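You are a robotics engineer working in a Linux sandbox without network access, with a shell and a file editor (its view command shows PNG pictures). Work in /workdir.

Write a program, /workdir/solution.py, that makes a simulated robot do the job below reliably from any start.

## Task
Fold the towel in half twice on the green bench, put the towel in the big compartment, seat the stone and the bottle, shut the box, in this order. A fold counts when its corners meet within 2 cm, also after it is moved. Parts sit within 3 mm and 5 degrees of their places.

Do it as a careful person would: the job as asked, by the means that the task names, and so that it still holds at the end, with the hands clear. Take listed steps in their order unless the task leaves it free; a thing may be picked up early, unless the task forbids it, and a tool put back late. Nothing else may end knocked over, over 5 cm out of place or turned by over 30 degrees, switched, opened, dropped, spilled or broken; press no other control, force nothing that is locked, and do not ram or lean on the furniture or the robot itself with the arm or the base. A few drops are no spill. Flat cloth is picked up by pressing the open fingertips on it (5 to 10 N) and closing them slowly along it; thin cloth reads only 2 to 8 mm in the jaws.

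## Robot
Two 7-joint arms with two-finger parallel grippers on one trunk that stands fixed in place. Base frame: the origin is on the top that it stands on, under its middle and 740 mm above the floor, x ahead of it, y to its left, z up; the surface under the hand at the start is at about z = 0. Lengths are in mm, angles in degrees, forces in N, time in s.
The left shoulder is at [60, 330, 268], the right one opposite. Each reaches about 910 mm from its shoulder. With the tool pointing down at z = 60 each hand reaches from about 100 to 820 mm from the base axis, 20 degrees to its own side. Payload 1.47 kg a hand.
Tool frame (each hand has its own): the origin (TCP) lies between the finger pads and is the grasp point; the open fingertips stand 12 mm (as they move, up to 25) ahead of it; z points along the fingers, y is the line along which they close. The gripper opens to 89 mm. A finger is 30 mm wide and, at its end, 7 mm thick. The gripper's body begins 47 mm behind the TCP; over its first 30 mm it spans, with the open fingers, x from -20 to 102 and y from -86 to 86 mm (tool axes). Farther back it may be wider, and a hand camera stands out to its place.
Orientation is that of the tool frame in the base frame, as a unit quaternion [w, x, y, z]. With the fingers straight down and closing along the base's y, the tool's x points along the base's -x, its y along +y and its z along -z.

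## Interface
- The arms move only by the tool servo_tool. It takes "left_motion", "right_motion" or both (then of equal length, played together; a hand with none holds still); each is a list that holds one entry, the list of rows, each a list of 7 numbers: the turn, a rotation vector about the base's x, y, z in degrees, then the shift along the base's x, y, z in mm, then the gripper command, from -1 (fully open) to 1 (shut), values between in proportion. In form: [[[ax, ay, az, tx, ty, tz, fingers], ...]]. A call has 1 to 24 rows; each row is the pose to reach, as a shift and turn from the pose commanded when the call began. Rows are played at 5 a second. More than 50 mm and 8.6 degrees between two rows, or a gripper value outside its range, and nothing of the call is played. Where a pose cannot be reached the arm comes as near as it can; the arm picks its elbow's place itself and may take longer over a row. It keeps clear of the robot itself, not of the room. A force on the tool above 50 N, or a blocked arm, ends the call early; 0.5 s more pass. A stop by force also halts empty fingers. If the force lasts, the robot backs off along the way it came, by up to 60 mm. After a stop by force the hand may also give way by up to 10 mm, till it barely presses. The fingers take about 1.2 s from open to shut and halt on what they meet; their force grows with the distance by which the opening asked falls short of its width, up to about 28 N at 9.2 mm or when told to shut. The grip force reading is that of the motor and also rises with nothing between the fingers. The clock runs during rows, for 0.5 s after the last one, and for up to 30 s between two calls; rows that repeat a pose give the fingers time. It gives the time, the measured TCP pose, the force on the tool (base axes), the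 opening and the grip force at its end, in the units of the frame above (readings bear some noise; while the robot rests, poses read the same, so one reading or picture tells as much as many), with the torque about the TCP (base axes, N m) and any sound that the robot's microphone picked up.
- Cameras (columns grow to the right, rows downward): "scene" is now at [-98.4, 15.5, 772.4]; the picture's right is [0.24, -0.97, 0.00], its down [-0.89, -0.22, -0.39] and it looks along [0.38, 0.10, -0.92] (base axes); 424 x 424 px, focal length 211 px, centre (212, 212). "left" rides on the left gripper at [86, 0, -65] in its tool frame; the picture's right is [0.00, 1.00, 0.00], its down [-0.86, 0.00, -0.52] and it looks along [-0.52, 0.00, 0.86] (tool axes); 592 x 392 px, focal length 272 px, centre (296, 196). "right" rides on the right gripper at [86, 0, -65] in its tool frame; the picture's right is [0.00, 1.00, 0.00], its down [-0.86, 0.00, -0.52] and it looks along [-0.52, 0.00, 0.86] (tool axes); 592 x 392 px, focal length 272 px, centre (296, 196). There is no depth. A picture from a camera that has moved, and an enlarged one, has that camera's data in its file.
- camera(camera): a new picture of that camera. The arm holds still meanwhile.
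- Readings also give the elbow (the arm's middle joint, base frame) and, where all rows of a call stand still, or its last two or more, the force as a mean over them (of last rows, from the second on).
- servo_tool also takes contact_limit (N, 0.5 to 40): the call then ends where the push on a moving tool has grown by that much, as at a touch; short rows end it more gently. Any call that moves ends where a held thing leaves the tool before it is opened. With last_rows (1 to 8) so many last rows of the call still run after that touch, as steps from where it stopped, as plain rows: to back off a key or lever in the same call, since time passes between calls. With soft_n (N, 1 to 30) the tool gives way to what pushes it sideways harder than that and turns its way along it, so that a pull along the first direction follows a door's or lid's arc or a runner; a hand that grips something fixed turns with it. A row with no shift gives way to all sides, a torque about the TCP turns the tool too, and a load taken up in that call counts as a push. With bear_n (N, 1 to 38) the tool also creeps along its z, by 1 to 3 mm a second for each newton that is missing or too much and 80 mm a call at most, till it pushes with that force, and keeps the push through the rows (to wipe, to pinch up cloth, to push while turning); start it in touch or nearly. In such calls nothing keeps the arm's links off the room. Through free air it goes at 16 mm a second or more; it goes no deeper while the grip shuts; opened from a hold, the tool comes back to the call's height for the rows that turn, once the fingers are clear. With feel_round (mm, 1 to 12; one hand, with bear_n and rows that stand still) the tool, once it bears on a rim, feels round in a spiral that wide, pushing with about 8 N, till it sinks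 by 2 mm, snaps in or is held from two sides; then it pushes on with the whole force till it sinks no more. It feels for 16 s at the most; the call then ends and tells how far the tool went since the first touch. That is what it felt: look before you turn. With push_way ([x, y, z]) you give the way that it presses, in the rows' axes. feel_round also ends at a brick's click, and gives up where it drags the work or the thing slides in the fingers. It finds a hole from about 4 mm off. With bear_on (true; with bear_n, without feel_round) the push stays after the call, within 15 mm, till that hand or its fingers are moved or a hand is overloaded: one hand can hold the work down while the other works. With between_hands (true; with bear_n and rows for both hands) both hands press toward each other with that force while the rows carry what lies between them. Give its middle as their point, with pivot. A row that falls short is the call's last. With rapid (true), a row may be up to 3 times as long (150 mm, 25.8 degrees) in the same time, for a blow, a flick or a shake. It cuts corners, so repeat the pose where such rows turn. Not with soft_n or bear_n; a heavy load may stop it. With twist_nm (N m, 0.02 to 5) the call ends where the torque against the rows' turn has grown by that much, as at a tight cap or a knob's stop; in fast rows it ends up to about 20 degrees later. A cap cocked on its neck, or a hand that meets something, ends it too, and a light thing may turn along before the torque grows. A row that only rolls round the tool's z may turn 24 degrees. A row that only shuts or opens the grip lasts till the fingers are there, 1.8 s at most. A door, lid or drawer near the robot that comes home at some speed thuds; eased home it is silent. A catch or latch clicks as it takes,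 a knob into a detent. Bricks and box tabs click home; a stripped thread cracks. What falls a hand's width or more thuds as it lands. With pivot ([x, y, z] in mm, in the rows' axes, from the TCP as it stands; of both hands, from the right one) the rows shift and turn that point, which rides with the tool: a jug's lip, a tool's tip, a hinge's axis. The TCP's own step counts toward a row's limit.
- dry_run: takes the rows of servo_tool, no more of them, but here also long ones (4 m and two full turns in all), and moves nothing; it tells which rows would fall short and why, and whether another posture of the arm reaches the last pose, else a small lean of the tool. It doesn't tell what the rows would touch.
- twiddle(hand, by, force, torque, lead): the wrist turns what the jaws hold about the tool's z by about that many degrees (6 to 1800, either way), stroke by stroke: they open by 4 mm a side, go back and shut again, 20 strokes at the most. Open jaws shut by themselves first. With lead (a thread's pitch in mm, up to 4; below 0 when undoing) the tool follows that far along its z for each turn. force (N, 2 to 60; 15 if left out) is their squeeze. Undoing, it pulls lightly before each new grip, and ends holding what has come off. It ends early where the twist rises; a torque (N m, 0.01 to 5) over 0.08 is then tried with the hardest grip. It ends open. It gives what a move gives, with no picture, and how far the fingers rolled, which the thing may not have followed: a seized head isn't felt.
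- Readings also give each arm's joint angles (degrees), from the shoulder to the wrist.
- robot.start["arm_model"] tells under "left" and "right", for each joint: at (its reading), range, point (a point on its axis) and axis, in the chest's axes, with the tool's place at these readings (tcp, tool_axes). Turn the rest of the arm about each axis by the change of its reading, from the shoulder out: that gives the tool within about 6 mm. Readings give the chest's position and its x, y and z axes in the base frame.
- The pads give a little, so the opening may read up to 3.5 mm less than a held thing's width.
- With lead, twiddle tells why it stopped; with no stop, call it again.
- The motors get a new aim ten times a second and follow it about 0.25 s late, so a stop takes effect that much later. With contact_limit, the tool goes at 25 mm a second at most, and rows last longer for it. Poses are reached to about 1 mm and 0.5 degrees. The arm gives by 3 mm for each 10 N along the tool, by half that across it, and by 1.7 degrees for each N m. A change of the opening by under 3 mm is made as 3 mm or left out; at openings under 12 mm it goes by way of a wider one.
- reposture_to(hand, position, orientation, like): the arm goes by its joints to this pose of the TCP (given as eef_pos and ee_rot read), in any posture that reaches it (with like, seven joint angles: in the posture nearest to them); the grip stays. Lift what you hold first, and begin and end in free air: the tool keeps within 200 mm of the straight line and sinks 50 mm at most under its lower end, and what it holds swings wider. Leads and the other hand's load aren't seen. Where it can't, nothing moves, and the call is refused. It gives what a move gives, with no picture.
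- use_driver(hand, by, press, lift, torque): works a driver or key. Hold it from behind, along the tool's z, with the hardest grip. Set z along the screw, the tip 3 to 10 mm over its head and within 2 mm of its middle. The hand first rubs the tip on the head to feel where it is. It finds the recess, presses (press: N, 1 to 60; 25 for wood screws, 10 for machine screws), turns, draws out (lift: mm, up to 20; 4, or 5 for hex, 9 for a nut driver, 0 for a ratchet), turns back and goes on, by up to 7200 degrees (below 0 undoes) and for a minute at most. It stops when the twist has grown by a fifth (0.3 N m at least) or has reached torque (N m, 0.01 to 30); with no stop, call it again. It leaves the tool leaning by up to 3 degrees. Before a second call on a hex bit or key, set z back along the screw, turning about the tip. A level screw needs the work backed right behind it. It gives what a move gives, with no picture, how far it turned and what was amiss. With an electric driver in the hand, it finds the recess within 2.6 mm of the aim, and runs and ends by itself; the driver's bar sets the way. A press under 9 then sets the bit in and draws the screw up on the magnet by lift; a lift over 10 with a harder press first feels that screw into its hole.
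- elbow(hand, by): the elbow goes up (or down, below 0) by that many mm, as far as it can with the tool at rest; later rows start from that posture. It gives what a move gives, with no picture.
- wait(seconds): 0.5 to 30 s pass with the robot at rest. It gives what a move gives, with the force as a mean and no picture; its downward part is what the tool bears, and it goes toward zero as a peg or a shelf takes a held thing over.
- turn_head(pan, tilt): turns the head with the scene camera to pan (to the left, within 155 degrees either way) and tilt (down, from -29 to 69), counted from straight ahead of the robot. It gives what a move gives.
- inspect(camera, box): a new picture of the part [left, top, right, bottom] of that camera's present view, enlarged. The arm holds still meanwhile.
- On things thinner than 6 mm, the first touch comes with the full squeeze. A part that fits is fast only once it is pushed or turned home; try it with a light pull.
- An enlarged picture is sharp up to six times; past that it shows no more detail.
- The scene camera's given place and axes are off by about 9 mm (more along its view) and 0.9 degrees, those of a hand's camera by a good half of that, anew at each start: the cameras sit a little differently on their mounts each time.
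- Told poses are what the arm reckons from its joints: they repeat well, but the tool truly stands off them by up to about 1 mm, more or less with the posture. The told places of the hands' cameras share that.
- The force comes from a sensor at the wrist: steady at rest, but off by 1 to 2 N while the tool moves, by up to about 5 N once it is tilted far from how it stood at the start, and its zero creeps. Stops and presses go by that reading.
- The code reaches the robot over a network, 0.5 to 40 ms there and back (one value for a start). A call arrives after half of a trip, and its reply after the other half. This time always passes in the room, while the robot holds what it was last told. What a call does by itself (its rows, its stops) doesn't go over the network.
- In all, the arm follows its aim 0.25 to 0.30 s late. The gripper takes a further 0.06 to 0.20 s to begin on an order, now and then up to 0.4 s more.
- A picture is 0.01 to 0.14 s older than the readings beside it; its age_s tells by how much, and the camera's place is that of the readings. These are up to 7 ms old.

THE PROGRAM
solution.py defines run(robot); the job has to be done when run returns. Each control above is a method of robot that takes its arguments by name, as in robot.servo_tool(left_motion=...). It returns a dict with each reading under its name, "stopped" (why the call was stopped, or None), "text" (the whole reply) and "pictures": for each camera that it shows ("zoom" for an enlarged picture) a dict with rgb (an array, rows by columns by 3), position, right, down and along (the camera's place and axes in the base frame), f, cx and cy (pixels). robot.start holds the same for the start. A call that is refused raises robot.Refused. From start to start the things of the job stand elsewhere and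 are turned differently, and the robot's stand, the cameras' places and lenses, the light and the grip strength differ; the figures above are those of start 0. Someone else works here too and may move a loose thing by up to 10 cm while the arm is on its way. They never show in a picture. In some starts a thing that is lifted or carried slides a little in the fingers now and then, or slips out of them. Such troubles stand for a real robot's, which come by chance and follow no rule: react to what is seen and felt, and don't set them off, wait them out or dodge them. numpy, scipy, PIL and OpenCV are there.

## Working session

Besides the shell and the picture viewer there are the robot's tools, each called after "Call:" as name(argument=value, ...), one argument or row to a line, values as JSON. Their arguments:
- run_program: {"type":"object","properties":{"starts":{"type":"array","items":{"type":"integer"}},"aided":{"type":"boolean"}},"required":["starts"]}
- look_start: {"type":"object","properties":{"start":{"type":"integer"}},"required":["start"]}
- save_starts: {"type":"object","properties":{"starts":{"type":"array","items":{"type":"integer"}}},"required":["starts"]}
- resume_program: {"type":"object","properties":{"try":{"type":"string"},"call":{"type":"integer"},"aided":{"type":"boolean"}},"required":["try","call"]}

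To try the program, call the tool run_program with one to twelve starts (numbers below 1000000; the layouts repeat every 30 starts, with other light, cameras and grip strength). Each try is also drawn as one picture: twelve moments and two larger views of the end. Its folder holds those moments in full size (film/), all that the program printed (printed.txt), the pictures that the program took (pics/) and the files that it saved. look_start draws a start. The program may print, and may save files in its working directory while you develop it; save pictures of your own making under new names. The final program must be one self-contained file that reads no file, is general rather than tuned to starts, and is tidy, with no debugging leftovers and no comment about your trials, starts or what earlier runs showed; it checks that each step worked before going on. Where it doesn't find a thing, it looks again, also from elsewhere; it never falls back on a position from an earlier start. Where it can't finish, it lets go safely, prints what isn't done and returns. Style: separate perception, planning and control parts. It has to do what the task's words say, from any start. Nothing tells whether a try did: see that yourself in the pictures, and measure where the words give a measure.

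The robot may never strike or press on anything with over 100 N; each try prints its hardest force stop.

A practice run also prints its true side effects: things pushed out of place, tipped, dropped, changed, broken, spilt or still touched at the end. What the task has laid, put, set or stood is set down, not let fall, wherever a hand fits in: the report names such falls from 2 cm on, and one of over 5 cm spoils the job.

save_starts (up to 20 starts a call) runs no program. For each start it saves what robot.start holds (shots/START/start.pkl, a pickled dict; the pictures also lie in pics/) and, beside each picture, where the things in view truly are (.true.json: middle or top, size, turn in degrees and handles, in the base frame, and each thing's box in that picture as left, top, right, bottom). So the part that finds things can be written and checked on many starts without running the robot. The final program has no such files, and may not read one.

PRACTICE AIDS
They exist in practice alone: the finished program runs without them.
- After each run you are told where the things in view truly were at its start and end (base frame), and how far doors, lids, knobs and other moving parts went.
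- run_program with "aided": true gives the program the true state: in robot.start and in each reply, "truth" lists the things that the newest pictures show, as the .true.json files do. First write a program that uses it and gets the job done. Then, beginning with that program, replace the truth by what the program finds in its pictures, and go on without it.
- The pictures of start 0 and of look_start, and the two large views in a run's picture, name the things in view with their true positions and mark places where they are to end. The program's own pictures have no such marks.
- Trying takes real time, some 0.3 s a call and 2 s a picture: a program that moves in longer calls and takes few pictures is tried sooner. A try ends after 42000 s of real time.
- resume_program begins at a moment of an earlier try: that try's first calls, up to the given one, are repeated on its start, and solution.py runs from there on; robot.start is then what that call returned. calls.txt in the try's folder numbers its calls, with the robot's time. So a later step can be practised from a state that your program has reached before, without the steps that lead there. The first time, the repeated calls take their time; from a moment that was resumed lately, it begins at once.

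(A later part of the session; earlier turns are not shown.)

```bash
cd /workdir && cat src/j_folder.py src/k_job.py
```

```text
class Folder:
    """Handles the towel. `stroke` is the last one that laid it down, at the frame `station`."""

    def __init__(self, place, packer):
        self.place, self.arms, self.eyes, self.packer = place, place.arms, place.eyes, packer
        self.planner = StrokePlanner(place.room, place.things["box"])
        self.stance = self.state = self.stroke = self.station = self.middle = None
        self.failed_bites, self.shifts_made = [], 0

    @property
    def hands(self):
        return [jaw.hand for jaw in self.stance]

    @property
    def joints(self):
        return {hand: self.arms.joints(hand) for hand in self.hands}

    @property
    def holding(self):
        return [self.arms.holds_cloth(hand) for hand in self.hands]

    @property
    def loose(self):
        return {name: thing.prism for name, thing in self.place.things.items() if name in SEATS}

    def _check_grip(self):
        if not all(self.holding):
            raise Trouble("the towel is not in the fingers")

    def _see(self, hand):
        return Towel([self.eyes.look(hand)], self.place.bench)

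    def _play(self, states, openings=None, **options):
        openings = [self.arms.opening[self.hands[0]]] * len(states) if openings is None else openings
        paths = {jaw.hand: [jaw.pose(state[index], max(opening, 3.0)) for state, opening in zip(states, openings)]
                 for index, jaw in enumerate(self.stance)}
        touched = self.arms.play(paths, dict.fromkeys(paths, openings), lenient=True, **options)
        self.state = states[-1].copy()
        return touched

    def _glide(self, states, step, settle=0, **options):
        return self._play([*glide([self.state, *states], step), *[states[-1]] * settle], **options)

    def _at_height(self, height):
        return np.c_[self.state[:, :3], np.full(len(self.state), height), self.state[:, 4]]

    def _tip_height(self):
        return self.arms.pose(self.hands[0]).outward([0, 0, tip_length(0.0)])[2]

    def _choose(self, holds):
        """The best course for one of the holds, with the loose things taken out of its way."""
        place = self.place
        covered = [name for name, prism in self.loose.items() if place.towel.depth_inside(prism.centre) > 0]
        spots = self.failed_bites + [self.loose[name].centre for name in covered] * 3
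        holds = [replace(hold, cost=hold.cost + 25 * sum(norm(bite[:2] - spot) < 35 for bite in hold.bites for spot in spots))
                 for hold in holds]
        for course in self.planner.courses(holds, place.towel, self.loose, self.shifts_made):
            approach = plan_approach(course, place.room.without(*SEATS))
            if approach is not None:
                for name in SEATS:
                    if name not in covered:
                        self._clear(name, course)
                return course, approach
        raise Trouble("the hands do not get at the towel")

    def _clear(self, name, course):
        place = self.place
        berth = BERTH[name] if course.stroke.kind in ("spread", "pinch") else BERTH[name] / 4
        for _ in range(6):
            if name not in place.things or course.sweeps(place.towel, place.things[name].prism.lattice(15)).min() > berth:
                return
            with contextlib.suppress(Trouble):
                place.measure(name)
                self.packer.put_aside(name, lambda thing: plan_parking(thing, course, place.towel, place.room))

    def _touch(self, frames, rub):
        """Brings the fingertips down on the cloth. Returns the force and the moment on the first hand just before."""
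        self._glide([rub.state(frames, rub.first, 44.0)], 20.0, settle=3)
        idle = self.arms.load(self.hands[0])
        self._glide([rub.state(frames, rub.first)], 6.0, contact_limit=6.0)
        tips = [self.arms.pose(jaw.hand).point - jaw.pose(state, rub.first).point for jaw, state in zip(self.stance, self.state)]
        if np.max(tips, axis=0)[2] > 14:
            raise Trouble("the fingers met something under the towel")
        return idle

    def _level(self, frames, rub, idle):
        """Tilts a jaw till both of its fingers press. Returns the rub with that tilt."""
        for _ in range(4):
            self._play([rub.state(frames, rub.first, 2.0)] * 4, bear_n=rub.force)
            force, moment = self.arms.load(self.hands[0]) - idle
            moment = moment + np.cross(tip_length(rub.first) * UP, force)
            on_heel = moment[:2] @ left_of(direction(frames[0, 2])) / max(force[2], 2.0) / (rub.first / 2 + 3.5)
            note("level", rub.trim, on_heel, force[2])
            if abs(on_heel) < 0.4:
                break
            rub = replace(rub, trim=rub.trim - np.degrees(0.6 * np.clip(on_heel, -1.2, 1.2) / (rub.first + 7)))
        return rub

    def _rub(self, frames, rub):
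        self._play([rub.state(frames, opening) for opening in rub.openings], rub.openings, bear_n=rub.force)

    def _aim_pinch(self, course):
        """Looks at the corner from just over it. Returns the frames for the pinch."""
        bite, way = course.carry[0][0, :3], course.stroke.side
        tip = placed(bite, -PINCH_ROOM, -way * PINCH_INSET, 45 * way)
        corner = self._see(self.hands[0]).corner_near(tip[:2], tip[2], 15.0)
        if corner is None:
            raise Trouble("the towel is not where it was")
        frame = next(hold.bites[0] for hold in pinching_holds(corner.frame, corner.spread) if hold.stroke == course.stroke)
        tw(f"pinch {corner.point - tip[:2]} {corner.spread:.0f} {wrap(frame[2] - bite[2]):.0f}", frame)
        return np.r_[frame[:2], bite[2] + wrap(frame[2] - bite[2])][None]

    def _take_hold(self, course, approach):
        arms, place, rub, (jaw,) = self.arms, self.place, BITES[course.stroke.kind], course.stance
        place.rest(other(jaw.hand))
        place.rise(jaw.hand)
        arms.grip({jaw.hand: rub.first})
        place.go(jaw.hand, approach)
        self.stance, self.state = course.stance, course.carry[0] + [0, 0, 0, 75.0, 0]
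        arms.move({jaw.hand: jaw.pose(self.state[0], rub.first)}, step=20.0, settle=1)
        frames = self._aim_pinch(course) if course.meeting else course.carry[0][:, :3]
        idle = self._touch(frames, rub)
        if not place.towel.is_seen_by(self.eyes.look(jaw.hand)):
            raise Trouble("the towel is not where it was")
        if course.stroke is not SHIFT:
            self._rub(frames, self._level(frames, rub, idle) if course.stroke.kind in ("flip", "stow") else rub)
            self._play([self.state] * 3)
            note("bitten", [(arms.width(hand), arms.reply[hand + "_gripper_force"]) for hand in self.hands])
            self._check_grip()
            if max(map(arms.width, self.hands)) > 20:
                raise Trouble("the fingers hold more than cloth")

    def _slide(self, course):
        """Slides the towel over the bench."""
        start = course.carry[0][0, :3]
        self._play([self._at_height(2.0)] * 3, bear_n=6.0)
        self._glide(course.lay, 12.0, settle=1, bear_n=6.0)
        self.middle = moved(np.r_[self.place.towel.prism.centre, 0.0], start, course.station)[:2]
        self.station = self.stroke and moved(self.station, start, course.station)
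        self.shifts_made += 1

    def _release(self, stroke):
        """Opens the jaws, rising so that a tilted one does not dig in, and lifts them off."""
        (opening, back), parts = stroke.release, np.linspace(0, 1, 7)[1:]
        rise = np.abs(np.sin(np.radians(self.state[:, 4:]))) * (opening / 2, 0.0)
        self._play([np.c_[placed(self.state, -back * part), self.state[:, 3:] + rise * part] for part in parts], opening * parts)
        self._glide([self._at_height(70.0)], 15.0)

    def _lift(self, course):
        """Lifts what was bitten; lays it back if a layer of the halved towel stays behind."""
        if course.stroke.kind == "flip":
            bite, way = course.carry[0][0, :3], course.carry[1:12]
            self._glide(way, 32.0, settle=2)
            patch = Rect(bite[:2], bite[2], (16.0, 16.0)).lattice(4)
            behind = share_of(self.eyes.look(self.hands[0]), "towel", at_height(patch, 1.0))
            tw(f"peeled {behind:.2f}", bite)
            if behind > 0.5:
                self._glide(way[::-1], 24.0)
                self._play([BITES["flip"].state(bite[None], opening, 10.0) for opening in range(0, 56, 11)], range(0, 56, 11))
                raise Trouble("a layer of the towel stayed behind")
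        self._glide(course.carry[12 if course.stroke.kind == "flip" else 1:], 32.0, settle=2)

    def _spread(self, course):
        """Draws the hanging towel out over the bench."""
        self._glide(course.lay, 20.0, settle=1)
        self._check_grip()
        self._release(SPREAD)
        return SPREAD, course.station

    def _aim_halving(self, station):
        """The station that suits the corners on the bench, or None unless the hands' cameras show both lying flat."""
        sights = [self._see(hand) for hand in self.hands]
        corners = [next(filter(None, (towel.corner_near(tips[:2], tips[2], 80.0) for towel in towels)), None)
                   for tips, towels in zip(HALVE.tips(station), (sights, sights[::-1]))]
        note("resting", [c and (Rect(station[:2], station[2], (0, 0)).inward(c.point), round(c.spread), round(c.merit, 2)) for c in corners]); tw("resting", station)
        if None in corners or abs(norm(corners[0].point - corners[1].point) - TOWEL_SIDE) > 12:
            return None
        left, right = (corner.point for corner in corners)
        return np.r_[(left + right) / 2, station[2] + wrap(heading(left_of(right - left)) - station[2])]

    def _stretch(self):
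        """Moves the hands apart till the hem between them is taut. Returns how far apart they are then."""
        apart, tensions = at_height(unit(self.state[:, :2] - self.state[::-1, :2]), 0.0), []
        for _ in range(16):
            self._play([self.state + np.c_[1.25 * apart, np.zeros((2, 2))]] * 3)
            tensions.append(-np.mean([self.arms.force(hand) @ way for hand, way in zip(self.hands, apart)]))
            if tensions[-1] - min(tensions[-4:]) > 1.0:
                break
        note("SPAN", norm(self.state[0, :2] - self.state[1, :2]), np.round(tensions, 1))
        return norm(self.state[0, :2] - self.state[1, :2]) - 2.0

    def _spread_from_air(self, hand, top):
        """Draws out on the bench a towel that hangs from a hand near `top`."""
        jaw, state = Jaw(hand, SIDES[hand]), np.array([[*top[:2], 180.0, 420.0, 20.0]])
        self.place.steer(hand, jaw.pose(state[0]))
        self.stance, self.state = (jaw,), state
        course = self.planner.onward(SPREAD, self.stance, [state], self.joints, self.loose, dread=20.0)
        if course is None:
            raise Trouble("there is no room to lay the towel down")
        self._lift(course)
        return self._spread(course)

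    def _halve(self, pinch):
        """Lays the lower half on the bench and the held corners on its corners."""
        unfurler = Unfurler(self.place, pinch.meeting)
        try:
            depth = unfurler.unfurl()
        except Trouble:
            return self._spread_from_air(unfurler.give_up(), pinch.meeting.top)
        return self._halve2(pinch.sequel, pinch.meeting.runner, depth)

    def _halve2(self, course, runner, depth):
        stash(self, course, depth)
        self.stance, self.state = course.stance, course.carry[0]
        self.arms.move({jaw.hand: jaw.pose(state) for jaw, state in zip(self.stance, self.state)}, step=20.0, settle=2, lenient=True)
        inset = TOWEL_SIDE - HOLDER_GRIP[1] - self._stretch()
        grips = [(depth, inset) if hand == runner else HOLDER_GRIP for hand in self.hands]
        states = halving_states(course, course.station, grips)
        self._glide([spanned(state, norm(states[0][0, :2] - states[0][1, :2])) for state in course.carry[1:-1]] + states[:1], 28.0, settle=5)
        peek2("hang", self)
        for tries_left in (2, 1, 0):
            self._glide(states[1:5], 22.0, settle=1)
            self._check_grip()
            peek2("lay", self)
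            station = self._aim_halving(course.station)
            if station is not None or not tries_left:
                break
            self._glide([states[2], states[1] + [0, 0, 0, 40, 0]], 28.0, settle=5)
        station = course.station if station is None else station
        for key, step in ((5, 18.0), (6, 16.0), (7, 10.0)):
            self._glide([halving_states(course, station, grips)[key]], step, settle=1)
            self._check_grip()
            better = self._aim_halving(station) if key == 5 else None
            station = station if better is None else better
        peek2("down", self); tw("down", station)
        self._play([self.state] * 4, [5.0, 10.0, 14.0, 14.0])
        self._glide([np.c_[placed(self.state, -22.0), self.state[:, 3:] + (2.0, 0.0)]], 6.0)
        self._glide([self._at_height(70.0)], 15.0)
        peek2("off", self); tw("halved", station)
        return HALVE, station

    def _hover(self, frame, rub):
        self._glide([rub.state(frame[None], rub.first, 60.0)], 30.0)
        self._play([self.state], [rub.first])

    def _feel(self, frame):
        """Pats a spot with the shut fingertips. Returns the height at which they come to rest."""
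        self._hover(frame, PAT)
        self._touch(frame[None], PAT)
        self._play([self._at_height(self._tip_height())] * 5, bear_n=PAT.force)
        height = self._tip_height()
        self._glide([self._at_height(60.0)], 30.0)
        return height

    def _flip(self, course):
        """Lays the held end on the other one, following that if it slides, and wipes it flat."""
        stroke, hand = course.stroke, self.hands[0]
        self._check_grip()
        tips = self._see(hand).square_corner(*stroke.tips(course.station))
        station = placed(np.r_[tips[:2], course.station[2]], -stroke.length)
        along, height, tilt = stroke.way[-1]
        self._glide([stroke.state(station, along - 15, height + 28, tilt)], 14.0)
        for _ in range(3):
            self._glide([stroke.state(station, along, height, tilt)], 14.0, settle=1)
            self._check_grip()
            slid = -self._see(hand).edge_ahead(placed(station, stroke.length, *stroke.offsets, 180.0), 60.0)
            tw(f"landed {slid:.0f}", placed(station, stroke.length))
            if slid < 3.0:
                break
            station = placed(station, min(slid, 20.0))
        self._release(stroke)
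        self._hover(placed(station, stroke.length - 85.0, 45.0 * stroke.side), WIPE)
        self.eyes.look(hand); tw("released", placed(station, stroke.length))
        frames = self.state[:, :3]
        self._touch(frames, WIPE)
        self._rub(frames, WIPE)
        self._glide([self._at_height(80.0)], 20.0)
        station = placed(np.r_[self._see(hand).square_corner(tips)[:2], station[2]], -stroke.length)
        tw("wiped", placed(station, stroke.length))
        peek2("flipped", self)
        return stroke, station

    def _stow(self, course):
        tw("carried", self.state[0]); peek2("carried", self)
        self._glide(course.lay, 16.0, settle=1)
        self._check_grip()
        tw("laid", course.station)
        self._release(STOW)
        self.eyes.look(self.hands[0]); tw("released", course.station)
        peek2("stowed", self)
        return STOW, course.station

    def let_go(self):
        """Opens the fingers close over whatever is under them and takes the hands up."""
        arms = self.arms
        if not self.stance:
            return
        hands, self.stance = [hand for hand in HANDS if hand in self.hands or arms.holds_cloth(hand)], None
        for hand in hands:
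            if arms.holds_cloth(hand) and arms.aim[hand].point[2] > 60:
                with contextlib.suppress(Trouble):
                    arms.move({hand: arms.aim[hand].at(50.0)}, step=10.0, lenient=True, contact_limit=6.0)
        if min(arms.opening[hand] for hand in hands) < 30:
            arms.grip(dict.fromkeys(hands, 56.0), rows=4)
        middle = np.mean([arms.aim[hand].point for hand in hands], axis=0)
        with contextlib.suppress(Trouble):
            arms.move({hand: arms.aim[hand].shifted(max(100 - middle[2], 1.0) * UP) for hand in hands}, step=20.0, lenient=True)
            arms.move({hand: arms.aim[hand].shifted(25 * UP + 20 * unit(arms.aim[hand].point - middle)) for hand in hands}, lenient=True)

    def find_holds(self):
        """Looks at the towel. Returns the holds that take it further: to the next fold if the last one is good."""
        near, self.middle = self.middle, None
        towel = self.place.find_towel(near)
        holds = folded_holds(towel, self.stroke, self.station) if self.stroke and self.stroke.kind in ("halve", "flip") else []
        return holds or unfolding_holds(towel)

    def make(self, holds):
        """Makes the stroke of the best of these holds, or slides the towel to where it can be made."""
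        course, approach = self._choose(holds)
        note("COURSE", course.stroke, course.stance, course.cost, course.carry[0][:, :3].round().tolist(), course.station)
        self.failed_bites += list(course.carry[0][:, :2])
        try:
            self._take_hold(course, approach)
            if course.stroke is SHIFT:
                self._slide(course)
            else:
                self._lift(course)
                self.stroke, self.station = {"pinch": self._halve, "flip": self._flip, "stow": self._stow, "spread": self._spread}[course.stroke.kind](course)
                self.middle, self.shifts_made = self.stroke.middle(self.station), 0
            self.failed_bites = []
        finally:
            self.let_go()


# ======================================================================================
# The job
# ======================================================================================

def pack_towel(place, packer):
    folder = Folder(place, packer)
    for _ in range(30):
        persist(lambda: folder.make(folder.find_holds()), 8)
        if folder.stroke is STOW:
            place.towel = None
            return
    raise Trouble("its folds did not come out neat")


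def run(robot):
    place = Workplace(robot)
    packer = Packer(place)
    steps = {"find the things": lambda: persist(place.survey, 3),
             "fold the towel and put it in the box": lambda: pack_towel(place, packer),
             "seat the stone": lambda: persist(lambda: packer.seat("stone"), 12),
             "seat the bottle": lambda: persist(lambda: packer.seat("bottle"), 12),
             "shut the box": lambda: persist(lambda: packer.seat("lid"), 12)}
    for index, step in enumerate(steps.values()):
        try:
            step()
        except Trouble as trouble:
            print(f"Not done: {'; '.join(list(steps)[index:])} ({trouble}).")
            break
    with contextlib.suppress(Trouble):
        place.rest(*HANDS)
```

```bash
cd /workdir && cat src/h_control.py
```

```text
# ======================================================================================
# Control
# ======================================================================================

def persist(step, tries):
    """Repeats a step, which looks anew each time, till it goes through."""
    for tries_left in range(tries - 1, -1, -1):
        try:
            return step()
        except Trouble:
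            if not tries_left:
                raise


class Arms:
    """Moves the arms and keeps the last readings and the commanded poses."""

    ROWS_PER_CALL = 21

    def __init__(self, robot):
        self.robot = robot
        self.reply = robot.start
        self.aim = {hand: self.pose(hand) for hand in HANDS}
        self.opening = {hand: min(self.width(hand) + 0.1, FULL_OPENING) for hand in HANDS}
        self.refused = []

    def pose(self, hand):
        w, x, y, z = self.reply[f"{hand}_ee_rot"]
        return Pose(np.array(self.reply[f"{hand}_eef_pos"], float), Rotation.from_quat([x, y, z, w]).as_matrix())

    def joints(self, hand):
        return np.array(self.reply[f"{hand}_joint angles"], float) * JOINT_SIGNS[hand]

    def width(self, hand):
        return float(self.reply[f"{hand}_grip_width"])

    def holds_cloth(self, hand):
        return self.opening[hand] < 1 and self.width(hand) > 0.8

    def force(self, hand):
        return np.array(self.reply[f"{hand}_wrist_force"], float)

    def load(self, hand):
        """The force on the tool and the moment about its origin, in N and N mm."""
        return np.array([self.reply[f"{hand}_wrist_force"], self.reply[f"{hand}_moment"]], float) * [[1], [1000]]

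    def _rows(self, hand, poses, openings):
        """The rows for these poses; a hand that has fallen behind catches up over several of them."""
        aim, last, rows = self.aim[hand], self.aim[hand], []
        for pose, opening in zip(poses, openings):
            shift, swing = pose.point - last.point, turn_vector(pose.axes @ last.axes.T)
            part = 1 / max(1.0, norm(shift) / 49.0, norm(swing) / 8.5)
            last = Pose(last.point + part * shift, turn_matrix(part * swing) @ last.axes)
            rows.append([*turn_vector(last.axes @ aim.axes.T), *(last.point - aim.point), np.clip(1 - 2 * opening / FULL_OPENING, -1, 1)])
        return [np.array(rows).tolist()]

    def play(self, paths, openings=None, lenient=False, **options):
        """Plays a list of poses for each given hand. Returns whether a touch that was asked for ended it.

        With `lenient` the hands go on when something leaves their fingers or they fall a little short of a pose.
        """
        count = max(len(path) for path in paths.values())
        paths = {hand: list(path) + [path[-1]] * (count - len(path)) for hand, path in paths.items()}
        grips = {hand: np.broadcast_to((openings or self.opening)[hand], count) for hand in paths}
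        first = 0
        while first < count:
            part = slice(first, min(first + self.ROWS_PER_CALL, count))
            motions = {f"{hand}_motion": self._rows(hand, paths[hand][part], grips[hand][part]) for hand in paths}
            try:
                self.reply = self.robot.servo_tool(**motions, **options)
            except self.robot.Refused as refusal:
                raise Trouble(f"a move was refused: {refusal}")
            stopped = self.reply["stopped"] or ""
            hitch = re.search(r"row (\d+).*left the tool", stopped) if stopped else re.search(r"out of reach.*?row (\d+)", self.reply["text"])
            first = min(first + max(int(hitch[1]), 1), part.stop) if hitch else part.stop
            for hand in paths:
                self.opening[hand] = float(grips[hand][first - 1])
                lost = stopped or hitch or "bear_n" in options or "soft_n" in options
                self.aim[hand] = self.pose(hand) if lost else paths[hand][first - 1]
            if "as much as was asked" in stopped or "feel_round" in options:
                return True
            near = all(norm(self.pose(hand).point - paths[hand][first - 1].point) < (80 if stopped else 30) for hand in paths)
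            if (stopped or hitch) and not (lenient and hitch and near):
                raise Trouble(stopped or "out of reach")
        return False

    def move(self, goals, step=45.0, settle=0, **options):
        """Takes the given hands on straight ways to their goals, all arriving together."""
        count = max(len(straight(self.aim[hand], goal, step)) for hand, goal in goals.items())
        return self.play({hand: straight(self.aim[hand], goal, count=count) + [goal] * settle
                          for hand, goal in goals.items()}, **options)

    def shift(self, hand, shift, **options):
        return self.move({hand: self.aim[hand].shifted(shift)}, **options)

    def settle(self, hand, goal):
        """Moves to `goal` and takes up what the arm falls short of it."""
        self.move({hand: goal}, settle=1)
        pose = self.pose(hand)
        self.move({hand: Pose(2 * goal.point - pose.point, goal.axes @ pose.axes.T @ goal.axes)}, settle=1)

    def grip(self, openings, rows=1):
        ramps = {hand: np.linspace(self.opening[hand], opening, rows + 1)[1:] for hand, opening in openings.items()}
        self.play({hand: [self.aim[hand]] * rows for hand in openings}, ramps, lenient=True)

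    def open(self, hand):
        if self.opening[hand] < FULL_OPENING - 0.5:
            self.grip({hand: FULL_OPENING})

    def reposture(self, hand, joints):
        pose = arm_chain(hand, joints)[2]
        x, y, z, w = Rotation.from_matrix(pose.axes).as_quat()
        try:
            self.reply = self.robot.reposture_to(hand=hand, position=pose.point.tolist(), orientation=[w, x, y, z],
                                                 like=(joints * JOINT_SIGNS[hand]).tolist())
        except self.robot.Refused as refusal:
            self.refused.append((hand, joints))
            raise Trouble(f"a posture was refused: {refusal}")
        arrived = norm(self.pose(hand).point - pose.point) < 4.0
        self.aim[hand] = pose if arrived else self.pose(hand)
        if self.reply["stopped"] or not arrived:
            raise Trouble(self.reply["stopped"] or "the arm did not reach its posture")

    def wait(self, seconds):
        self.reply = self.robot.wait(seconds=seconds)


class Eyes:
    """Takes the pictures and learns how the cameras sit on their mounts."""

    def __init__(self, arms):
        self.arms = arms
        self.mounts = {name: [] for name in (*HANDS, "scene")}
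        self.last = {}

    def _view(self, name, picture):
        mount = np.median(self.mounts[name], axis=0) if self.mounts[name] else np.zeros(6)
        return View(picture, mount, self.last[name].bench_tint if name in self.last else None)

    def look(self, name):
        view = self._view(name, self.arms.robot.camera(camera=name)["pictures"][name])
        if name in HANDS and self.arms.width(name) > FULL_OPENING - 1 and len(self.mounts[name]) < 7:
            mount = hand_camera_mount(view, self.arms.pose(name), self.arms.width(name))
            if mount is not None:
                self.mounts[name].append(mount)
                view = view.mounted(np.median(self.mounts[name], axis=0))
        self.last[name] = view
        return view

    def turn_head(self, pan, tilt):
        self.arms.reply = self.arms.robot.turn_head(pan=float(pan), tilt=tilt)
        return self.look("scene")

    def enlarge(self, name, points):
        """A new picture of that part of a camera's last view in which these points lie."""
        whole = self.last[name]
        pixels, size = whole.project(points), np.array(whole.rgb.shape[1::-1])
        sides = size * min((np.ptp(pixels, axis=0) / size).max(), 1.0)
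        first = ((pixels.min(0) + pixels.max(0) - sides) / 2).clip(0, size - sides)
        box = [int(value) for value in (*first, *(first + sides))]
        return self._view(name, self.arms.robot.inspect(camera=name, box=box)["pictures"]["zoom"])


class Workplace:
    """Keeps what is known about the bench and takes the hands safely about it."""

    def __init__(self, robot):
        self.arms = Arms(robot)
        self.eyes = Eyes(self.arms)
        self.bench = self.wall = self.towel = None
        self.things = {}

    @property
    def room(self):
        prisms = {name: thing.prism for name, thing in self.things.items()}
        if self.towel is not None:
            prisms["towel"] = self.towel.prism
        point, normal = self.wall
        return Room(self.bench, [(point + normal * (20.0 if self.eyes.mounts["scene"] else 50.0), normal)], prisms,
                    self.arms.refused)

    def _route(self, hand, joints, load=None):
        arms = self.arms
        room = self.room.without(load.name) if load else self.room
        points = arms.pose(hand).inward(load.skin) if load else None

        def gap_of(postures):
            return posture_gap(hand, postures, room, arms.joints(other(hand)), arms.width(hand), points)

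        route = find_route(hand, arms.joints(hand), joints, gap_of, room)
        if route is None:
            arms.refused.append((hand, joints))
            raise Trouble(f"no clear way for the {hand} arm")
        return route

    def go(self, hand, joints, load=None):
        if np.abs(joints - self.arms.joints(hand)).max() > 1.0:
            for posture in self._route(hand, joints, load):
                self.arms.reposture(hand, posture)

    @staticmethod
    def _posture(hand, pose):
        joints = upright_posture(hand, pose)
        if joint_slack(joints) < 0:
            raise Trouble(f"the {hand} arm cannot take that pose")
        return joints

    def travel(self, hand, pose, load=None):
        self.go(hand, self._posture(hand, pose), load)

    def steer(self, hand, pose):
        """Like `travel`, but slowly and with the tool led all along its way."""
        route = [self.arms.joints(hand), *self._route(hand, self._posture(hand, pose))]
        if len(route) > 2: note("STEER detour", hand, np.round(route))
        way = np.concatenate([np.linspace(start, goal, int(norm(goal - start) / 7) + 2)[1:] for start, goal in zip(route, route[1:])])
        self.arms.play({hand: [arm_chain(hand, joints)[2] for joints in way] + [pose] * 2}, lenient=True)

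    def rise(self, *hands):
        """Takes the hands up from the bench, round whatever part of the robot is over them."""
        for _ in range(3):
            low = {hand: self.arms.aim[hand].at(125.0) for hand in hands if self.arms.aim[hand].point[2] < 115.0}
            try:
                return low and self.arms.move(low)
            except Trouble:
                for hand in low:
                    self._give_way(hand)

    def rest(self, *hands):
        """Takes the hands out of the way; where one is in the other's way, it parts them first."""
        self.rise(*hands)
        order = sorted(hands, key=lambda hand: norm(self.arms.aim[hand].point - SHOULDER[hand]))
        for tries_left in range(5, -1, -1):
            try:
                for hand in order:
                    self.go(hand, resting_posture(hand))
                return
            except Trouble:
                self.arms.refused[:] = [(arm, joints) for arm, joints in self.arms.refused if (joints != resting_posture(arm)).any()]
                if not tries_left:
                    raise
                self._give_way(hand)
                order = [other(hand), hand]

    def _give_way(self, hand):
        """Rights a hand and shifts it a little, the way that gives its arm the most room."""
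        arms, aim = self.arms, self.arms.aim[hand]
        axes = turn_matrix(35 * np.cross(UP, aim.axes[:, 2])) @ aim.axes
        goals = [Pose(aim.point + 40 * unit(way), axes) for way in itertools.product((-1, 0, 1), (-1, 0, 1), (0, 1))]
        postures = np.array([follow(hand, arms.joints(hand), [goal])[0] for goal in goals])
        margins = np.minimum(arm_margin(hand, postures, self.room.without("towel").with_open_box(), arms.width(hand)),
                             arms_gap({hand: postures, other(hand): arms.joints(other(hand))}) - 33)
        with contextlib.suppress(Trouble):
            arms.move({hand: goals[margins.argmax()]}, step=15.0, lenient=True)

    def _aim_camera(self, target, distance, avoid=None):
        """Points a hand's camera at a target from well away from the point `avoid`. Returns the hand, or None."""
        for hand in sorted(HANDS * 2, key=lambda hand: abs(norm(target - SHOULDER[hand]) - 480)):
            joints = looking_posture(hand, target, distance, self.room, self.arms.joints(hand), avoid)
            if joints is not None:
                self.rest(other(hand))
                self.rise(hand)
                with contextlib.suppress(Trouble):
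                    self.go(hand, joints)
                    self.arms.open(hand)
                    return hand
        self.rest(*HANDS)
        self.overlook()
        return None

    def overlook(self):
        return self.eyes.turn_head(self.bench.centre[1] / 15 if self.bench else 0.0, 62.0)

    def look_at(self, target, distance=340.0, avoid=None):
        hand = self._aim_camera(target, distance, avoid)
        return self.eyes.look(hand) if hand else self.eyes.enlarge("scene", target + drum(200, 0, 40))

    def scan(self, points, distance):
        """Three enlarged pictures of some points from a row of places, and then one of all that is round them."""
        arms, target = self.arms, (points.min(0) + points.max(0)) / 2
        hand = self._aim_camera(target, distance) or self._aim_camera(target, 400.0)
        if hand is None:
            raise Trouble("no hand gets a look at the towel")
        whole, start = self.eyes.look(hand), arms.aim[hand]
        shifts = np.linspace(-0.38, 0.38, 11)[:, None] * distance * start.axes[:, 1]
        ends = []
        for way in (shifts[5::-1], shifts[5:]):
            postures = follow(hand, arms.joints(hand), [start.shifted(shift) for shift in way])
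            gaps = posture_gap(hand, postures, self.room, arms.joints(other(hand)))
            ends.append(way[np.cumprod(np.minimum(posture_margin(hand, postures, self.room), gaps - 10)[1:] > 0).sum()])
        views = []
        for shift in np.linspace(*ends, 3)[[0, 2, 1]]:
            arms.move({hand: start.shifted(shift)}, settle=2, lenient=True)
            views.append(self.eyes.enlarge(hand, points - shift))
        return views + [whole]

    def _note(self, views, names):
        """Notes where the views show the named things."""
        found = [find_thing(view, name, self.bench) for view in views for name in names]
        for thing, _ in sorted(found, key=lambda match: -match[1]):
            if thing and thing.name not in self.things and all(
                    known.prism.distance(thing.centre) > 0 for known in self.things.values()):
                self.things[thing.name] = turn_insert_ahead(views, thing) if thing.name == "box" else thing

    def search(self, names, looks):
        """Looks for things anew: with the head, then with the hands wherever the bare bench has not been seen."""
        for name in names:
            self.things.pop(name, None)
        self.rest(*HANDS)
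        self.overlook()
        views = overview = [self.eyes.enlarge("scene", at_height(self.bench.outward((along, 0.0)), 0.0) + drum(330, 0, 40))
                            for along in (-290.0, 0.0, 290.0)]
        unseen = replace(self.bench, size=np.subtract(self.bench.size, 60)).lattice(20)
        for looks_left in range(looks, -1, -1):
            self._note(views, [name for name in names if name not in self.things])
            for view in views:
                points = at_height(unseen, 0.0)
                unseen = unseen[(view.sample(view.material("bench"), view.project(points)) < 0.5) | (view.pixel_size(points) > 2.4)]
            hidden = unseen[self.room.without("towel").clearance(unseen) > 12]
            if set(names) <= set(self.things) or not len(hidden) or not looks_left:
                break
            near = norm(hidden[:, None] - hidden) < 130
            spot = hidden[near[near.sum(1).argmax()]].mean(0)
            views = [self.look_at(at_height(spot, 0.0))]
            unseen = unseen[norm(unseen - spot) > 110]
        return overview

    def measure(self, name):
        """Looks at a thing from near by; searches the bench, the box and the lid if it is not where it was."""
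        if name not in self.things or not self._look_round(self.things[name]):
            last = self.things.get(name)
            self.search([name], 10)
            guesses = [self.things[name]] if name in self.things else []
            guesses += [Thing(name, standing(prism.centre, last.yaw if last else 0.0))
                        for prism in self.room.without(name, "stone", "bottle").prisms.values()]
            if not any(self._look_round(guess) for guess in guesses):
                raise Trouble(f"the {name} was not found")
        return self.things[name]

    def _look_round(self, guess):
        """Looks for a thing near a guess, from two sides if need be. Returns whether it is found."""
        name, target = guess.name, at_height(guess.centre, 20.0)
        distance = 340.0 if name in ("box", "lid") else 270.0
        views = []
        for _ in range(2):
            views.append(self.look_at(target, distance, views[0].pose.point if views else None))
            if self.recognise(views[-1], guess):
                return True
        thing = name != "box" and locate_roughly(views, name, guess.centre, guess.yaw)
        if thing:
            self.things[name] = thing
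        return bool(thing)

    def recognise(self, view, guess):
        """Notes where a view shows a thing lying on the bare bench near a guess. Returns whether it does."""
        name = guess.name
        thing, support = fit_thing([view], name, (*guess.centre, guess.yaw), standing if guess.upright else lying)
        if support < 0.6 or not looks_right(view, thing):
            thing, _ = find_thing(view, name, disc(guess.centre, 250.0))
        others = self.room.without(name, "towel", "stone", "bottle").prisms.values() if name != "box" else ()
        if thing is None or any(prism.distance(thing.prism.lattice(20)).min() < -6 for prism in others):
            return False
        self.things[name] = turn_insert_ahead([view], thing) if name == "box" else thing
        return True

    def find_towel(self, near=None):
        """Looks at the towel till nearly all of its outline has been seen against the bench, and then scans it."""
        if near is None:
            self.rest(*HANDS)
            near = Towel([self.overlook()], self.bench).prism.centre
        views = []
        for _ in range(3):
            views.append(self.look_at(at_height(near, 0.0), 500.0, views[-1].pose.point if views else None))
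            self.towel = Towel(views, self.bench)
            if (~self.towel.free).sum() < 60:
                break
            near = (self.towel.prism.centre + self.towel.outline[~self.towel.free].mean(0)) / 2
        self._note(views, [name for name in SEATS if name not in self.things])
        rim = self.towel.outline + 25 * unit(self.towel.outline - self.towel.prism.centre)
        distance = np.clip(1.15 * norm(np.array(self.towel.prism.size)), 360.0, 500.0)
        self.towel = Towel(self.scan(at_height(rim, 5.0), distance) + views * (len(views) > 1), self.bench)
        return self.towel

    def _learn_mount(self, hand):
        """Shows a hand's camera its open fingers before one background after another."""
        self.arms.open(hand)
        for wrist in (0.0, 100.0, -100.0, 50.0, -50.0):
            if len(self.eyes.mounts[hand]) < 3:
                self.go(hand, np.r_[resting_posture(hand)[:6], wrist])
                self.eyes.look(hand)
        self.rest(hand)

    def survey(self):
        self.bench, self.wall = find_bench(self.overlook())
        self.rest(*HANDS)
        for hand in HANDS:
            self._learn_mount(hand)
        self.bench, self.wall = find_bench(self.overlook())
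        overview = self.search(["box", "lid"], 5)
        self.eyes.mounts["scene"] = [scene_camera_mount(overview, [self.measure("lid"), self.measure("box")])]
        self.eyes.last["scene"] = self.eyes.last["scene"].mounted(self.eyes.mounts["scene"][0])
        self.bench, self.wall = find_bench(self.eyes.last["scene"])
        self.search(["stone", "bottle"], 5)
```

```bash
cd /workdir && cat dev/build.py dev/b.sh dev/hooks.py dev/cloth.py dev/nop.py dev/var.py dev/e66.py dev/tail.py; cat dev/fl.py
```

```text
import glob,sys
src=''.join(open(f).read() for f in sorted(glob.glob('/workdir/src/[a-z]_*.py')))
open('/workdir/dev/lib.py','w').write(src)
if len(sys.argv)>1:
    extra='' if sys.argv[1]=='final' else ''.join('\n\n'+open(f).read() for f in sys.argv[1:])
    open('/workdir/solution.py','w').write(src+extra)
python3 dev/build.py dev/tail.py dev/hooks.py "$@"
def KK(): return np.array(_S['truth']['towel']['own_corners'], float)
def tw(tag, frame=None):
    t = _S['truth'].get('towel')
    if t:
        K = KK(); D = np.sort(norm(K[:, None] - K)[np.triu_indices(4, 1)]).round().astype(int).tolist()
        L = K if frame is None else np.c_[Rect(frame[:2], frame[2], (0, 0)).inward(K), K[:, 2]]
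        note('TOWEL', tag, 'top', int(t['top_z']), str(L.round().astype(int).tolist()).replace(' ', ''), D[1], D[5])
        return D
def keep(place, stroke=None, station=None, **more):
    pickle.dump(dict(bench=vars(place.bench), wall=place.wall, things={n: vars(t.pose) for n, t in place.things.items()}, mounts=place.eyes.mounts, opening=place.arms.opening, stroke=stroke and (vars(stroke), station), **more), open(f"s{_S['calls']:03d}.pkl", 'wb'))
def restore(robot, path):
    d = pickle.load(open('/workdir/runs/' + path, 'rb')); _S['calls'] = int(path[-7:-4])
    place = _S['place'] = Workplace(Spy(robot))
    place.bench, place.wall = Rect(**d['bench']), d['wall']
    place.things = {n: Thing(n, Pose(**p)) for n, p in d['things'].items()}
    place.eyes.mounts = d['mounts']; place.arms.opening.update(d.get('opening', {}))
    for t in robot.start.get('truth') or []: _S['truth'][t['name']] = t
    return place, d
def stash(f, course, grips): keep(f.place, stance=[vars(j) for j in course.stance], grips=grips, meeting=vars(_S['meeting']), station_=course.station); note('HALVE', course.stance, course.station, course.cost)
FILM = []; NCOL = 7; PEEK = True
def film(im, tag):
    h, w = im.shape[:2]; im = cv2.resize((255 * (np.asarray(im)[:, (w - h) // 2:][:, :h] / 255) ** .8).astype(np.uint8), (256, 256), interpolation=cv2.INTER_AREA)
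    cv2.putText(im, tag, (4, 14), 0, 0.5, (255, 255, 0)); FILM.append(im); ims = FILM + [0 * im] * (-len(FILM) % NCOL)
    cv2.imwrite('strip.png', np.vstack([np.hstack(ims[i:i + NCOL]) for i in range(0, len(ims), NCOL)])[..., ::-1]); cv2.imwrite(f'f{len(FILM):02d}_{tag.split()[0]}.png', im[..., ::-1])
def snap(hand, box, tag): film(list(_S['place'].arms.robot.inspect(camera=hand, box=box)['pictures'].values())[0]['rgb'], tag)
def scene_at(p, r, tag): film(_S['place'].eyes.enlarge('scene', p + drum(r, -r / 2, r / 2)).rgb, tag)
def peek(tag, m):
    _S['meeting'] = m
    if not PEEK: return
    arms = _S['place'].arms; h = m.holder if tag in ('taken', 'hang') else m.runner
    if tag == 'offer': snap(m.holder, [186, 110, 406, 330], tag)
    elif tag == 'ran': scene_at(arms.pose(h).point, 80, tag)
    else: snap(h, [176, 130, 416, 370], tag)
    if 'towel' in _S['truth']: t = arms.pose(h); K = KK(); i = norm(K - t.point).argmin(); note('PEEK', tag, i, t.inward(K[i]) - [0, 0, 24.5])
def peek2(tag, f):
    if not PEEK: return
    if tag in ('hang',): f.place.overlook(); scene_at(at_height(f.state[:, :2].mean(0), f.state[0, 3] * .6), 220, 'two')
    else:
        for h in f.hands: snap(h, [100, 0, 492, 392], f'{tag} {h}')
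def pick(robot, cases):
    n = robot.start['time']
    return min(cases, key=lambda c: abs(float([l for l in open('/workdir/runs/' + c[:-8] + 'calls.txt') if l.startswith(str(int(c[-7:-4])) + ' ')][0].split()[1]) - n))
def turn_no(n):
    import os
    return int(os.getcwd().split('runs/')[-1][:3]) % n
_view0 = Eyes._view
def _view1(s, *a): v = _view0(s, *a); v.call = _S['calls']; return v
Eyes._view = _view1
HIST = []; LIMIT = 2400
_w0 = Workplace.__init__
def _w1(s, robot): _w0(s, robot if isinstance(robot, Spy) else Spy(robot)); _S['place'] = s
Workplace.__init__ = _w1
def _init(s, *a): Exception.__init__(s, *a); note('TROUBLE', *a); HIST.append('!' + str(a[0]).replace('the ', '').replace('towel', 'T')[:26])
Trouble.__init__ = _init
_find0, _make0, _seat0 = Folder.find_holds, Folder.make, Packer.seat
def _find1(f):
    holds = _find0(f); stroke, station = f.stroke, f.station
    keep(f.place, stroke, station, views=[v.call for v in f.place.towel.views])
    D = tw('seen ' + (stroke.kind if stroke else ''), stroke and (placed(station, stroke.length) if stroke.kind == 'flip' else station))
    if D and HIST and HIST[-1] in ('halve', 'flip'): HIST.append(D[1] if stroke is HALVE else D[5])
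    if time.time() - _S['t0'] > LIMIT: raise TimeoutError
    return holds
def _make1(f, holds):
    n = f.shifts_made; _make0(f, holds); HIST.append('shift' if f.shifts_made > n else f.stroke.kind)
def _seat1(p, name): _seat0(p, name); HIST.append(name)
Folder.find_holds, Folder.make, Packer.seat = _find1, _make1, _seat1
_run0 = run
def run(robot):
    try: _run0(robot)
    except TimeoutError: pass
    except Exception: note(traceback.format_exc()); print(traceback.format_exc()[-300:])
    print(*HIST, (tw('end') or [0])[-1], round((time.time() - _S['t0']) / 60), 'min', sep='|')
def _seat2(p, name): raise TimeoutError
Packer.seat = _seat2
LIMIT = 1150
import os
START = int(os.getcwd().split('start')[-1].split('/')[0]) if 'start' in os.getcwd() else -1
def run(robot):
    place, d = restore(robot, pick(robot, CASES)); m = Meeting(**d['meeting']); place.eyes.look('scene')
    Unfurler.SWINGS = ((20.,), (0.,))[turn_no(2)]
    try: print(Unfurler.SWINGS, Unfurler(place, m).unfurl())
    except Trouble as t: print(Unfurler.SWINGS, t)
    print(*[l.split('] ', 1)[1].strip() for l in open('log.txt') if re.search('entered|lost|ran|clamp|STOP|TEXT', l)], sep='|')
CASES = ["173_start34/s073.pkl","173_start67/s078.pkl",]
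import sys, time, pickle, traceback, functools
np.set_printoptions(precision=1, suppress=True, linewidth=220)
_S = dict(t0=time.time(), truth={}, n=0, place=None, calls=0)
def note(*a):
    p = _S['place']
    with open('log.txt', 'a') as f: print(f"[{_S['calls']} {p.arms.reply['time'] if p else 0:.0f}s]", *[round(float(x), 2) if isinstance(x, (float, np.floating)) else x for x in a], file=f)
class Spy:
    def __init__(s, r): s.r = r; s.start = r.start; s.Refused = r.Refused
    def __getattr__(s, k):
        def call(**kw):
            _S['calls'] += 1
            out = getattr(s.r, k)(**kw)
            for t in out.get('truth') or []: _S['truth'][t['name']] = t
            if out['stopped'] and 'as much as' not in out['stopped']: note('STOP', k, out['stopped'].split(';')[0], *[p.arms.joints(h).round() if 0 else np.array(out[h + '_joint angles']) * JOINT_SIGNS[h] for h in HANDS if 'left the tool' not in out['stopped']])
            for l in out['text'].split('\n'):
                if 'sound' in l or 'thud' in l or 'heard' in l or 'reach' in l: note('TEXT', l)
            if k in ('camera', 'inspect'):
                p = _S['place']; pic = list(out['pictures'].values())[0]; m = p.eyes.mounts[kw['camera']]
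                pickle.dump(dict(pic=pic, cam=kw['camera'], mount=np.median(m, 0) if m else np.zeros(6), truth=out.get('truth'), tool={h: (p.arms.pose(h).point, p.arms.pose(h).axes, p.arms.width(h)) for h in HANDS}), open(f"v{_S['calls']:03d}.pkl", 'wb'))
                pk = _S.get('packer')
                if pk and pk.name and out.get('truth'):
                    t = [t for t in out['truth'] if t['name'] == NAMES[pk.name]]
                    if t:
                        t = t[0]; c = pk.held.pose.outward([0, 0, t['size'][2] / 2])
                        note('INHAND', pk.name, (np.array(t['centre']) - c) @ p.arms.pose(pk.hand).axes, 'yaw', 0 if pk.name == 'bottle' else wrap(t['yaw'] - pk.held.yaw, 180), 'tilt', t['tilt'], 'w', p.arms.width(pk.hand))
            return out
        return call
NAMES = {'box': 'cleaning kit box', 'lid': 'kit box lid', 'stone': 'oilstone', 'bottle': 'dropper bottle'}
def brief(x):
    if isinstance(x, Thing): return f"{x.name}@{x.pose.point} {x.yaw:.1f}{'' if x.upright else ' lying'}"
    if isinstance(x, Carry): return f"carry {x.hand} to {x.goal.point} worth {x.worth:.0f}"
    if isinstance(x, (tuple, list)): return '(' + ','.join(brief(y) for y in x) + ')'
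    if isinstance(x, (float, np.floating)): return f'{x:.2f}'
    if isinstance(x, (str, int, bool, np.bool_, np.ndarray)) or x is None: return str(x)
    return '.'
def trace(owner, name):
    f = owner[name] if isinstance(owner, dict) else getattr(owner, name)
    @functools.wraps(f)
    def g(*a, **k):
        t = time.process_time(); out = f(*a, **k); note(name, *[x for x in a if isinstance(x, str)], '->', brief(out), f'cpu {time.process_time()-t:.1f}'); return out
    owner.__setitem__(name, g) if isinstance(owner, dict) else setattr(owner, name, g)
def _init(s, *a):
    Exception.__init__(s, *a); note('TROUBLE', *a); _S.setdefault('troubles', []).append(str(a[0])[:60])
Trouble.__init__ = _init
import sys,glob,re
pat=sys.argv[1]
for d in sorted(sum([glob.glob(f'/workdir/runs/{r}_start*' if '_' not in r else f'/workdir/runs/{r}') for r in sys.argv[3:]],[]),key=lambda d:(d.split('_')[0],int(d.split('start')[1]))):
    on=False; out=[]
    for l in open(d+'/log.txt'):
        if 'COURSE' in l: on=sys.argv[2] in l.split('(Jaw')[0]
        if on and re.search(pat,l): out.append(re.sub(r'^\[.*?\] |TOWEL |np.float64|top \d+ |(?<=\]\]) \d+(?= \d+$)','',l.strip()))
    print(d.split('/')[-1].replace('start',''),' | '.join(out)[:330])
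```

```bash
cd /workdir && cat src/i_unfurl.py; ls runs | tail -15; ls runs/181_start0 | head -50
```

```text
class Unfurler:
    """Gets a pinched towel to hang from two neighbouring corners, each held by its faces."""

    ENTRY, END, DEPTH, GAP = 25.0, 270.0, 16.0, 5.0
    OPENINGS, SWINGS = (50.0, 36.0, 64.0), (0.0, 30.0, 15.0)

    def __init__(self, place, meeting):
        self.place, self.arms, self.eyes, self.meeting = place, place.arms, place.eyes, meeting
        self.runner, self.holder = meeting.runner, meeting.holder

    def _move(self, goals, step=25.0, settle=1, **options):
        return self.arms.move(goals, step, settle, lenient=True, **options)

    def _check_grip(self, hand):
        if not self.arms.holds_cloth(hand):
            raise Trouble("the towel is not in the fingers")

    def _clamp(self, hand):
        """Shuts a hand, a second time if it halts on a twist of the cloth. Returns whether it holds a single layer."""
        arms = self.arms
        for again in (False, True):
            if again:
                arms.grip({hand: 14.0}, rows=2)
            arms.play({hand: [arms.aim[hand]] * 2}, {hand: 0.0}, lenient=True)
            if arms.width(hand) < 3.6:
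                break
        note("clamp", hand, arms.width(hand))
        return arms.holds_cloth(hand) and arms.width(hand) < 2.3

    def _side_view(self):
        tool = self.arms.pose(self.runner)
        return self.eyes.enlarge("scene", tool.outward(cuboid(250, 2, -110, 140))), tool

    def _take_corner(self, opening):
        """Turns the pinch level, so that the corner stands out from it, and shuts the holder on it. Returns whether it is caught."""
        arms, place, meeting, runner, holder = self.arms, self.place, self.meeting, self.runner, self.holder
        place.steer(runner, meeting.offering(0.0, 25.0))
        self._move({runner: meeting.offering(0.0)})
        self._check_grip(runner)
        arms.grip({holder: opening})
        place.steer(holder, meeting.taking(90.0))
        peek("offer", meeting)
        self._move({holder: meeting.taking(0.0)}, 15.0)
        peek("around", meeting)
        arms.grip({holder: 14.0}, rows=4)
        if self._clamp(holder):
            return True
        self._withdraw(holder)
        return False

    def _withdraw(self, hand):
        self.arms.grip({hand: 50.0}, rows=3)
        self._move({hand: self.arms.aim[hand].shifted(-90 * self.arms.aim[hand].axes[:, 2])}, 20.0, settle=0)

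    def _narrow(self, gap):
        """Brings the runner's pads so near each other that the cloth slides between them."""
        self.arms.grip({self.runner: gap}, rows=4)
        if self.arms.width(self.runner) < gap - 0.5:
            self.arms.grip({self.runner: 2 * gap - self.arms.width(self.runner)})
        if self.arms.width(self.runner) > gap + 3:
            note("entered jam", self.arms.width(self.runner))
            raise Trouble("the hem of the towel stands across the fingers")

    def _run_down(self):
        """Runs down the hem, steering so that it stays well between the pads, and shuts on its end. Returns its depth there."""
        gauge, out = None, -14.0
        self._move({self.runner: self.meeting.running(out, self.ENTRY)}, 15.0)
        self._narrow(self.GAP)
        note("entered", self.arms.width(self.runner))
        log = []
        for length in np.linspace(self.ENTRY, self.END, 9)[1:]:
            out = min(out + 3.0, length / 2)
            goal = {self.runner: self.meeting.running(out, np.sqrt(length ** 2 - out ** 2))}
            if self._move(goal, 10.0, contact_limit=4.0):
                log.append("snag")
                self.arms.grip({self.runner: 11.0}, rows=2)
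                if self._move(goal, 10.0, contact_limit=4.0):
                    note("lost", *log)
                    raise Trouble("the hem of the towel is caught in the fingers")
                self._narrow(self.GAP)
            self._check_grip(self.holder)
            sight = self._side_view()
            gauge = gauge or HemGauge(*sight)
            depth = gauge.depth(*sight)
            log.append(f"{out:.0f}:{depth:.0f}" + f"({gauge.fit:.2f} {gauge.row} {gauge.column})" * (not log))
            if depth < 4.0:
                note("lost", *log)
                raise Trouble("the hem of the towel was lost")
            out += np.clip(depth - self.DEPTH, -10.0, 15.0)
        note("ran", *log)
        if not self._clamp(self.runner):
            raise Trouble("the second corner of the towel was not caught")
        return depth

    def _reach_second_corner(self, swing):
        self._check_grip(self.holder)
        self._withdraw(self.runner)
        self.place.steer(self.holder, self.meeting.holding(swing))
        self.place.steer(self.runner, self.meeting.running(130.0, 30.0))
        self.arms.wait(0.5)
        peek("hang", self.meeting)
        return self._run_down()

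    def unfurl(self):
        """Returns how deep the runner holds the hem."""
        self.eyes.turn_head(self.meeting.top[1] / 8, 46.0)
        if not any(self._take_corner(opening) for opening in self.OPENINGS):
            raise Trouble("the corner of the towel was not caught")
        swings = iter(self.SWINGS)
        depth = persist(lambda: self._reach_second_corner(next(swings)), len(self.SWINGS))
        peek("ran", self.meeting)
        return depth

    def give_up(self):
        """Leaves the towel hanging from one hand. Returns that hand."""
        keeper = self.holder if self.arms.holds_cloth(self.holder) else self.runner
        if norm(self.arms.aim[other(keeper)].point[:2] - self.meeting.top[:2]) < 160:
            self._withdraw(other(keeper))
        self.place.rest(other(keeper))
        self._check_grip(keeper)
        return keeper
178_start34
179_start67
180_start67
181_start0
181_start1
181_start10
181_start12
181_start15
181_start2
181_start3
181_start4
181_start5
181_start6
181_start7
181_start8
calls.txt
f01_offer.png
f02_around.png
f03_hang.png
f04_ran.png
f05_two.png
f06_lay.png
f07_lay.png
f08_down.png
f09_down.png
f10_off.png
f11_off.png
f12_flipped.png
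f13_carried.png
f14_stowed.png
film
film.png
log.txt
pics
printed.txt
s055.pkl
s127.pkl
s172.pkl
s213.pkl
solution.py
strip.png
v002.pkl
v006.pkl
v008.pkl
v010.pkl
v012.pkl
v014.pkl
v016.pkl
v018.pkl
v020.pkl
v023.pkl
v025.pkl
v026.pkl
v027.pkl
v028.pkl
v030.pkl
v032.pkl
v036.pkl
v037.pkl
v038.pkl
v039.pkl
v041.pkl
v044.pkl
v047.pkl
v049.pkl
```

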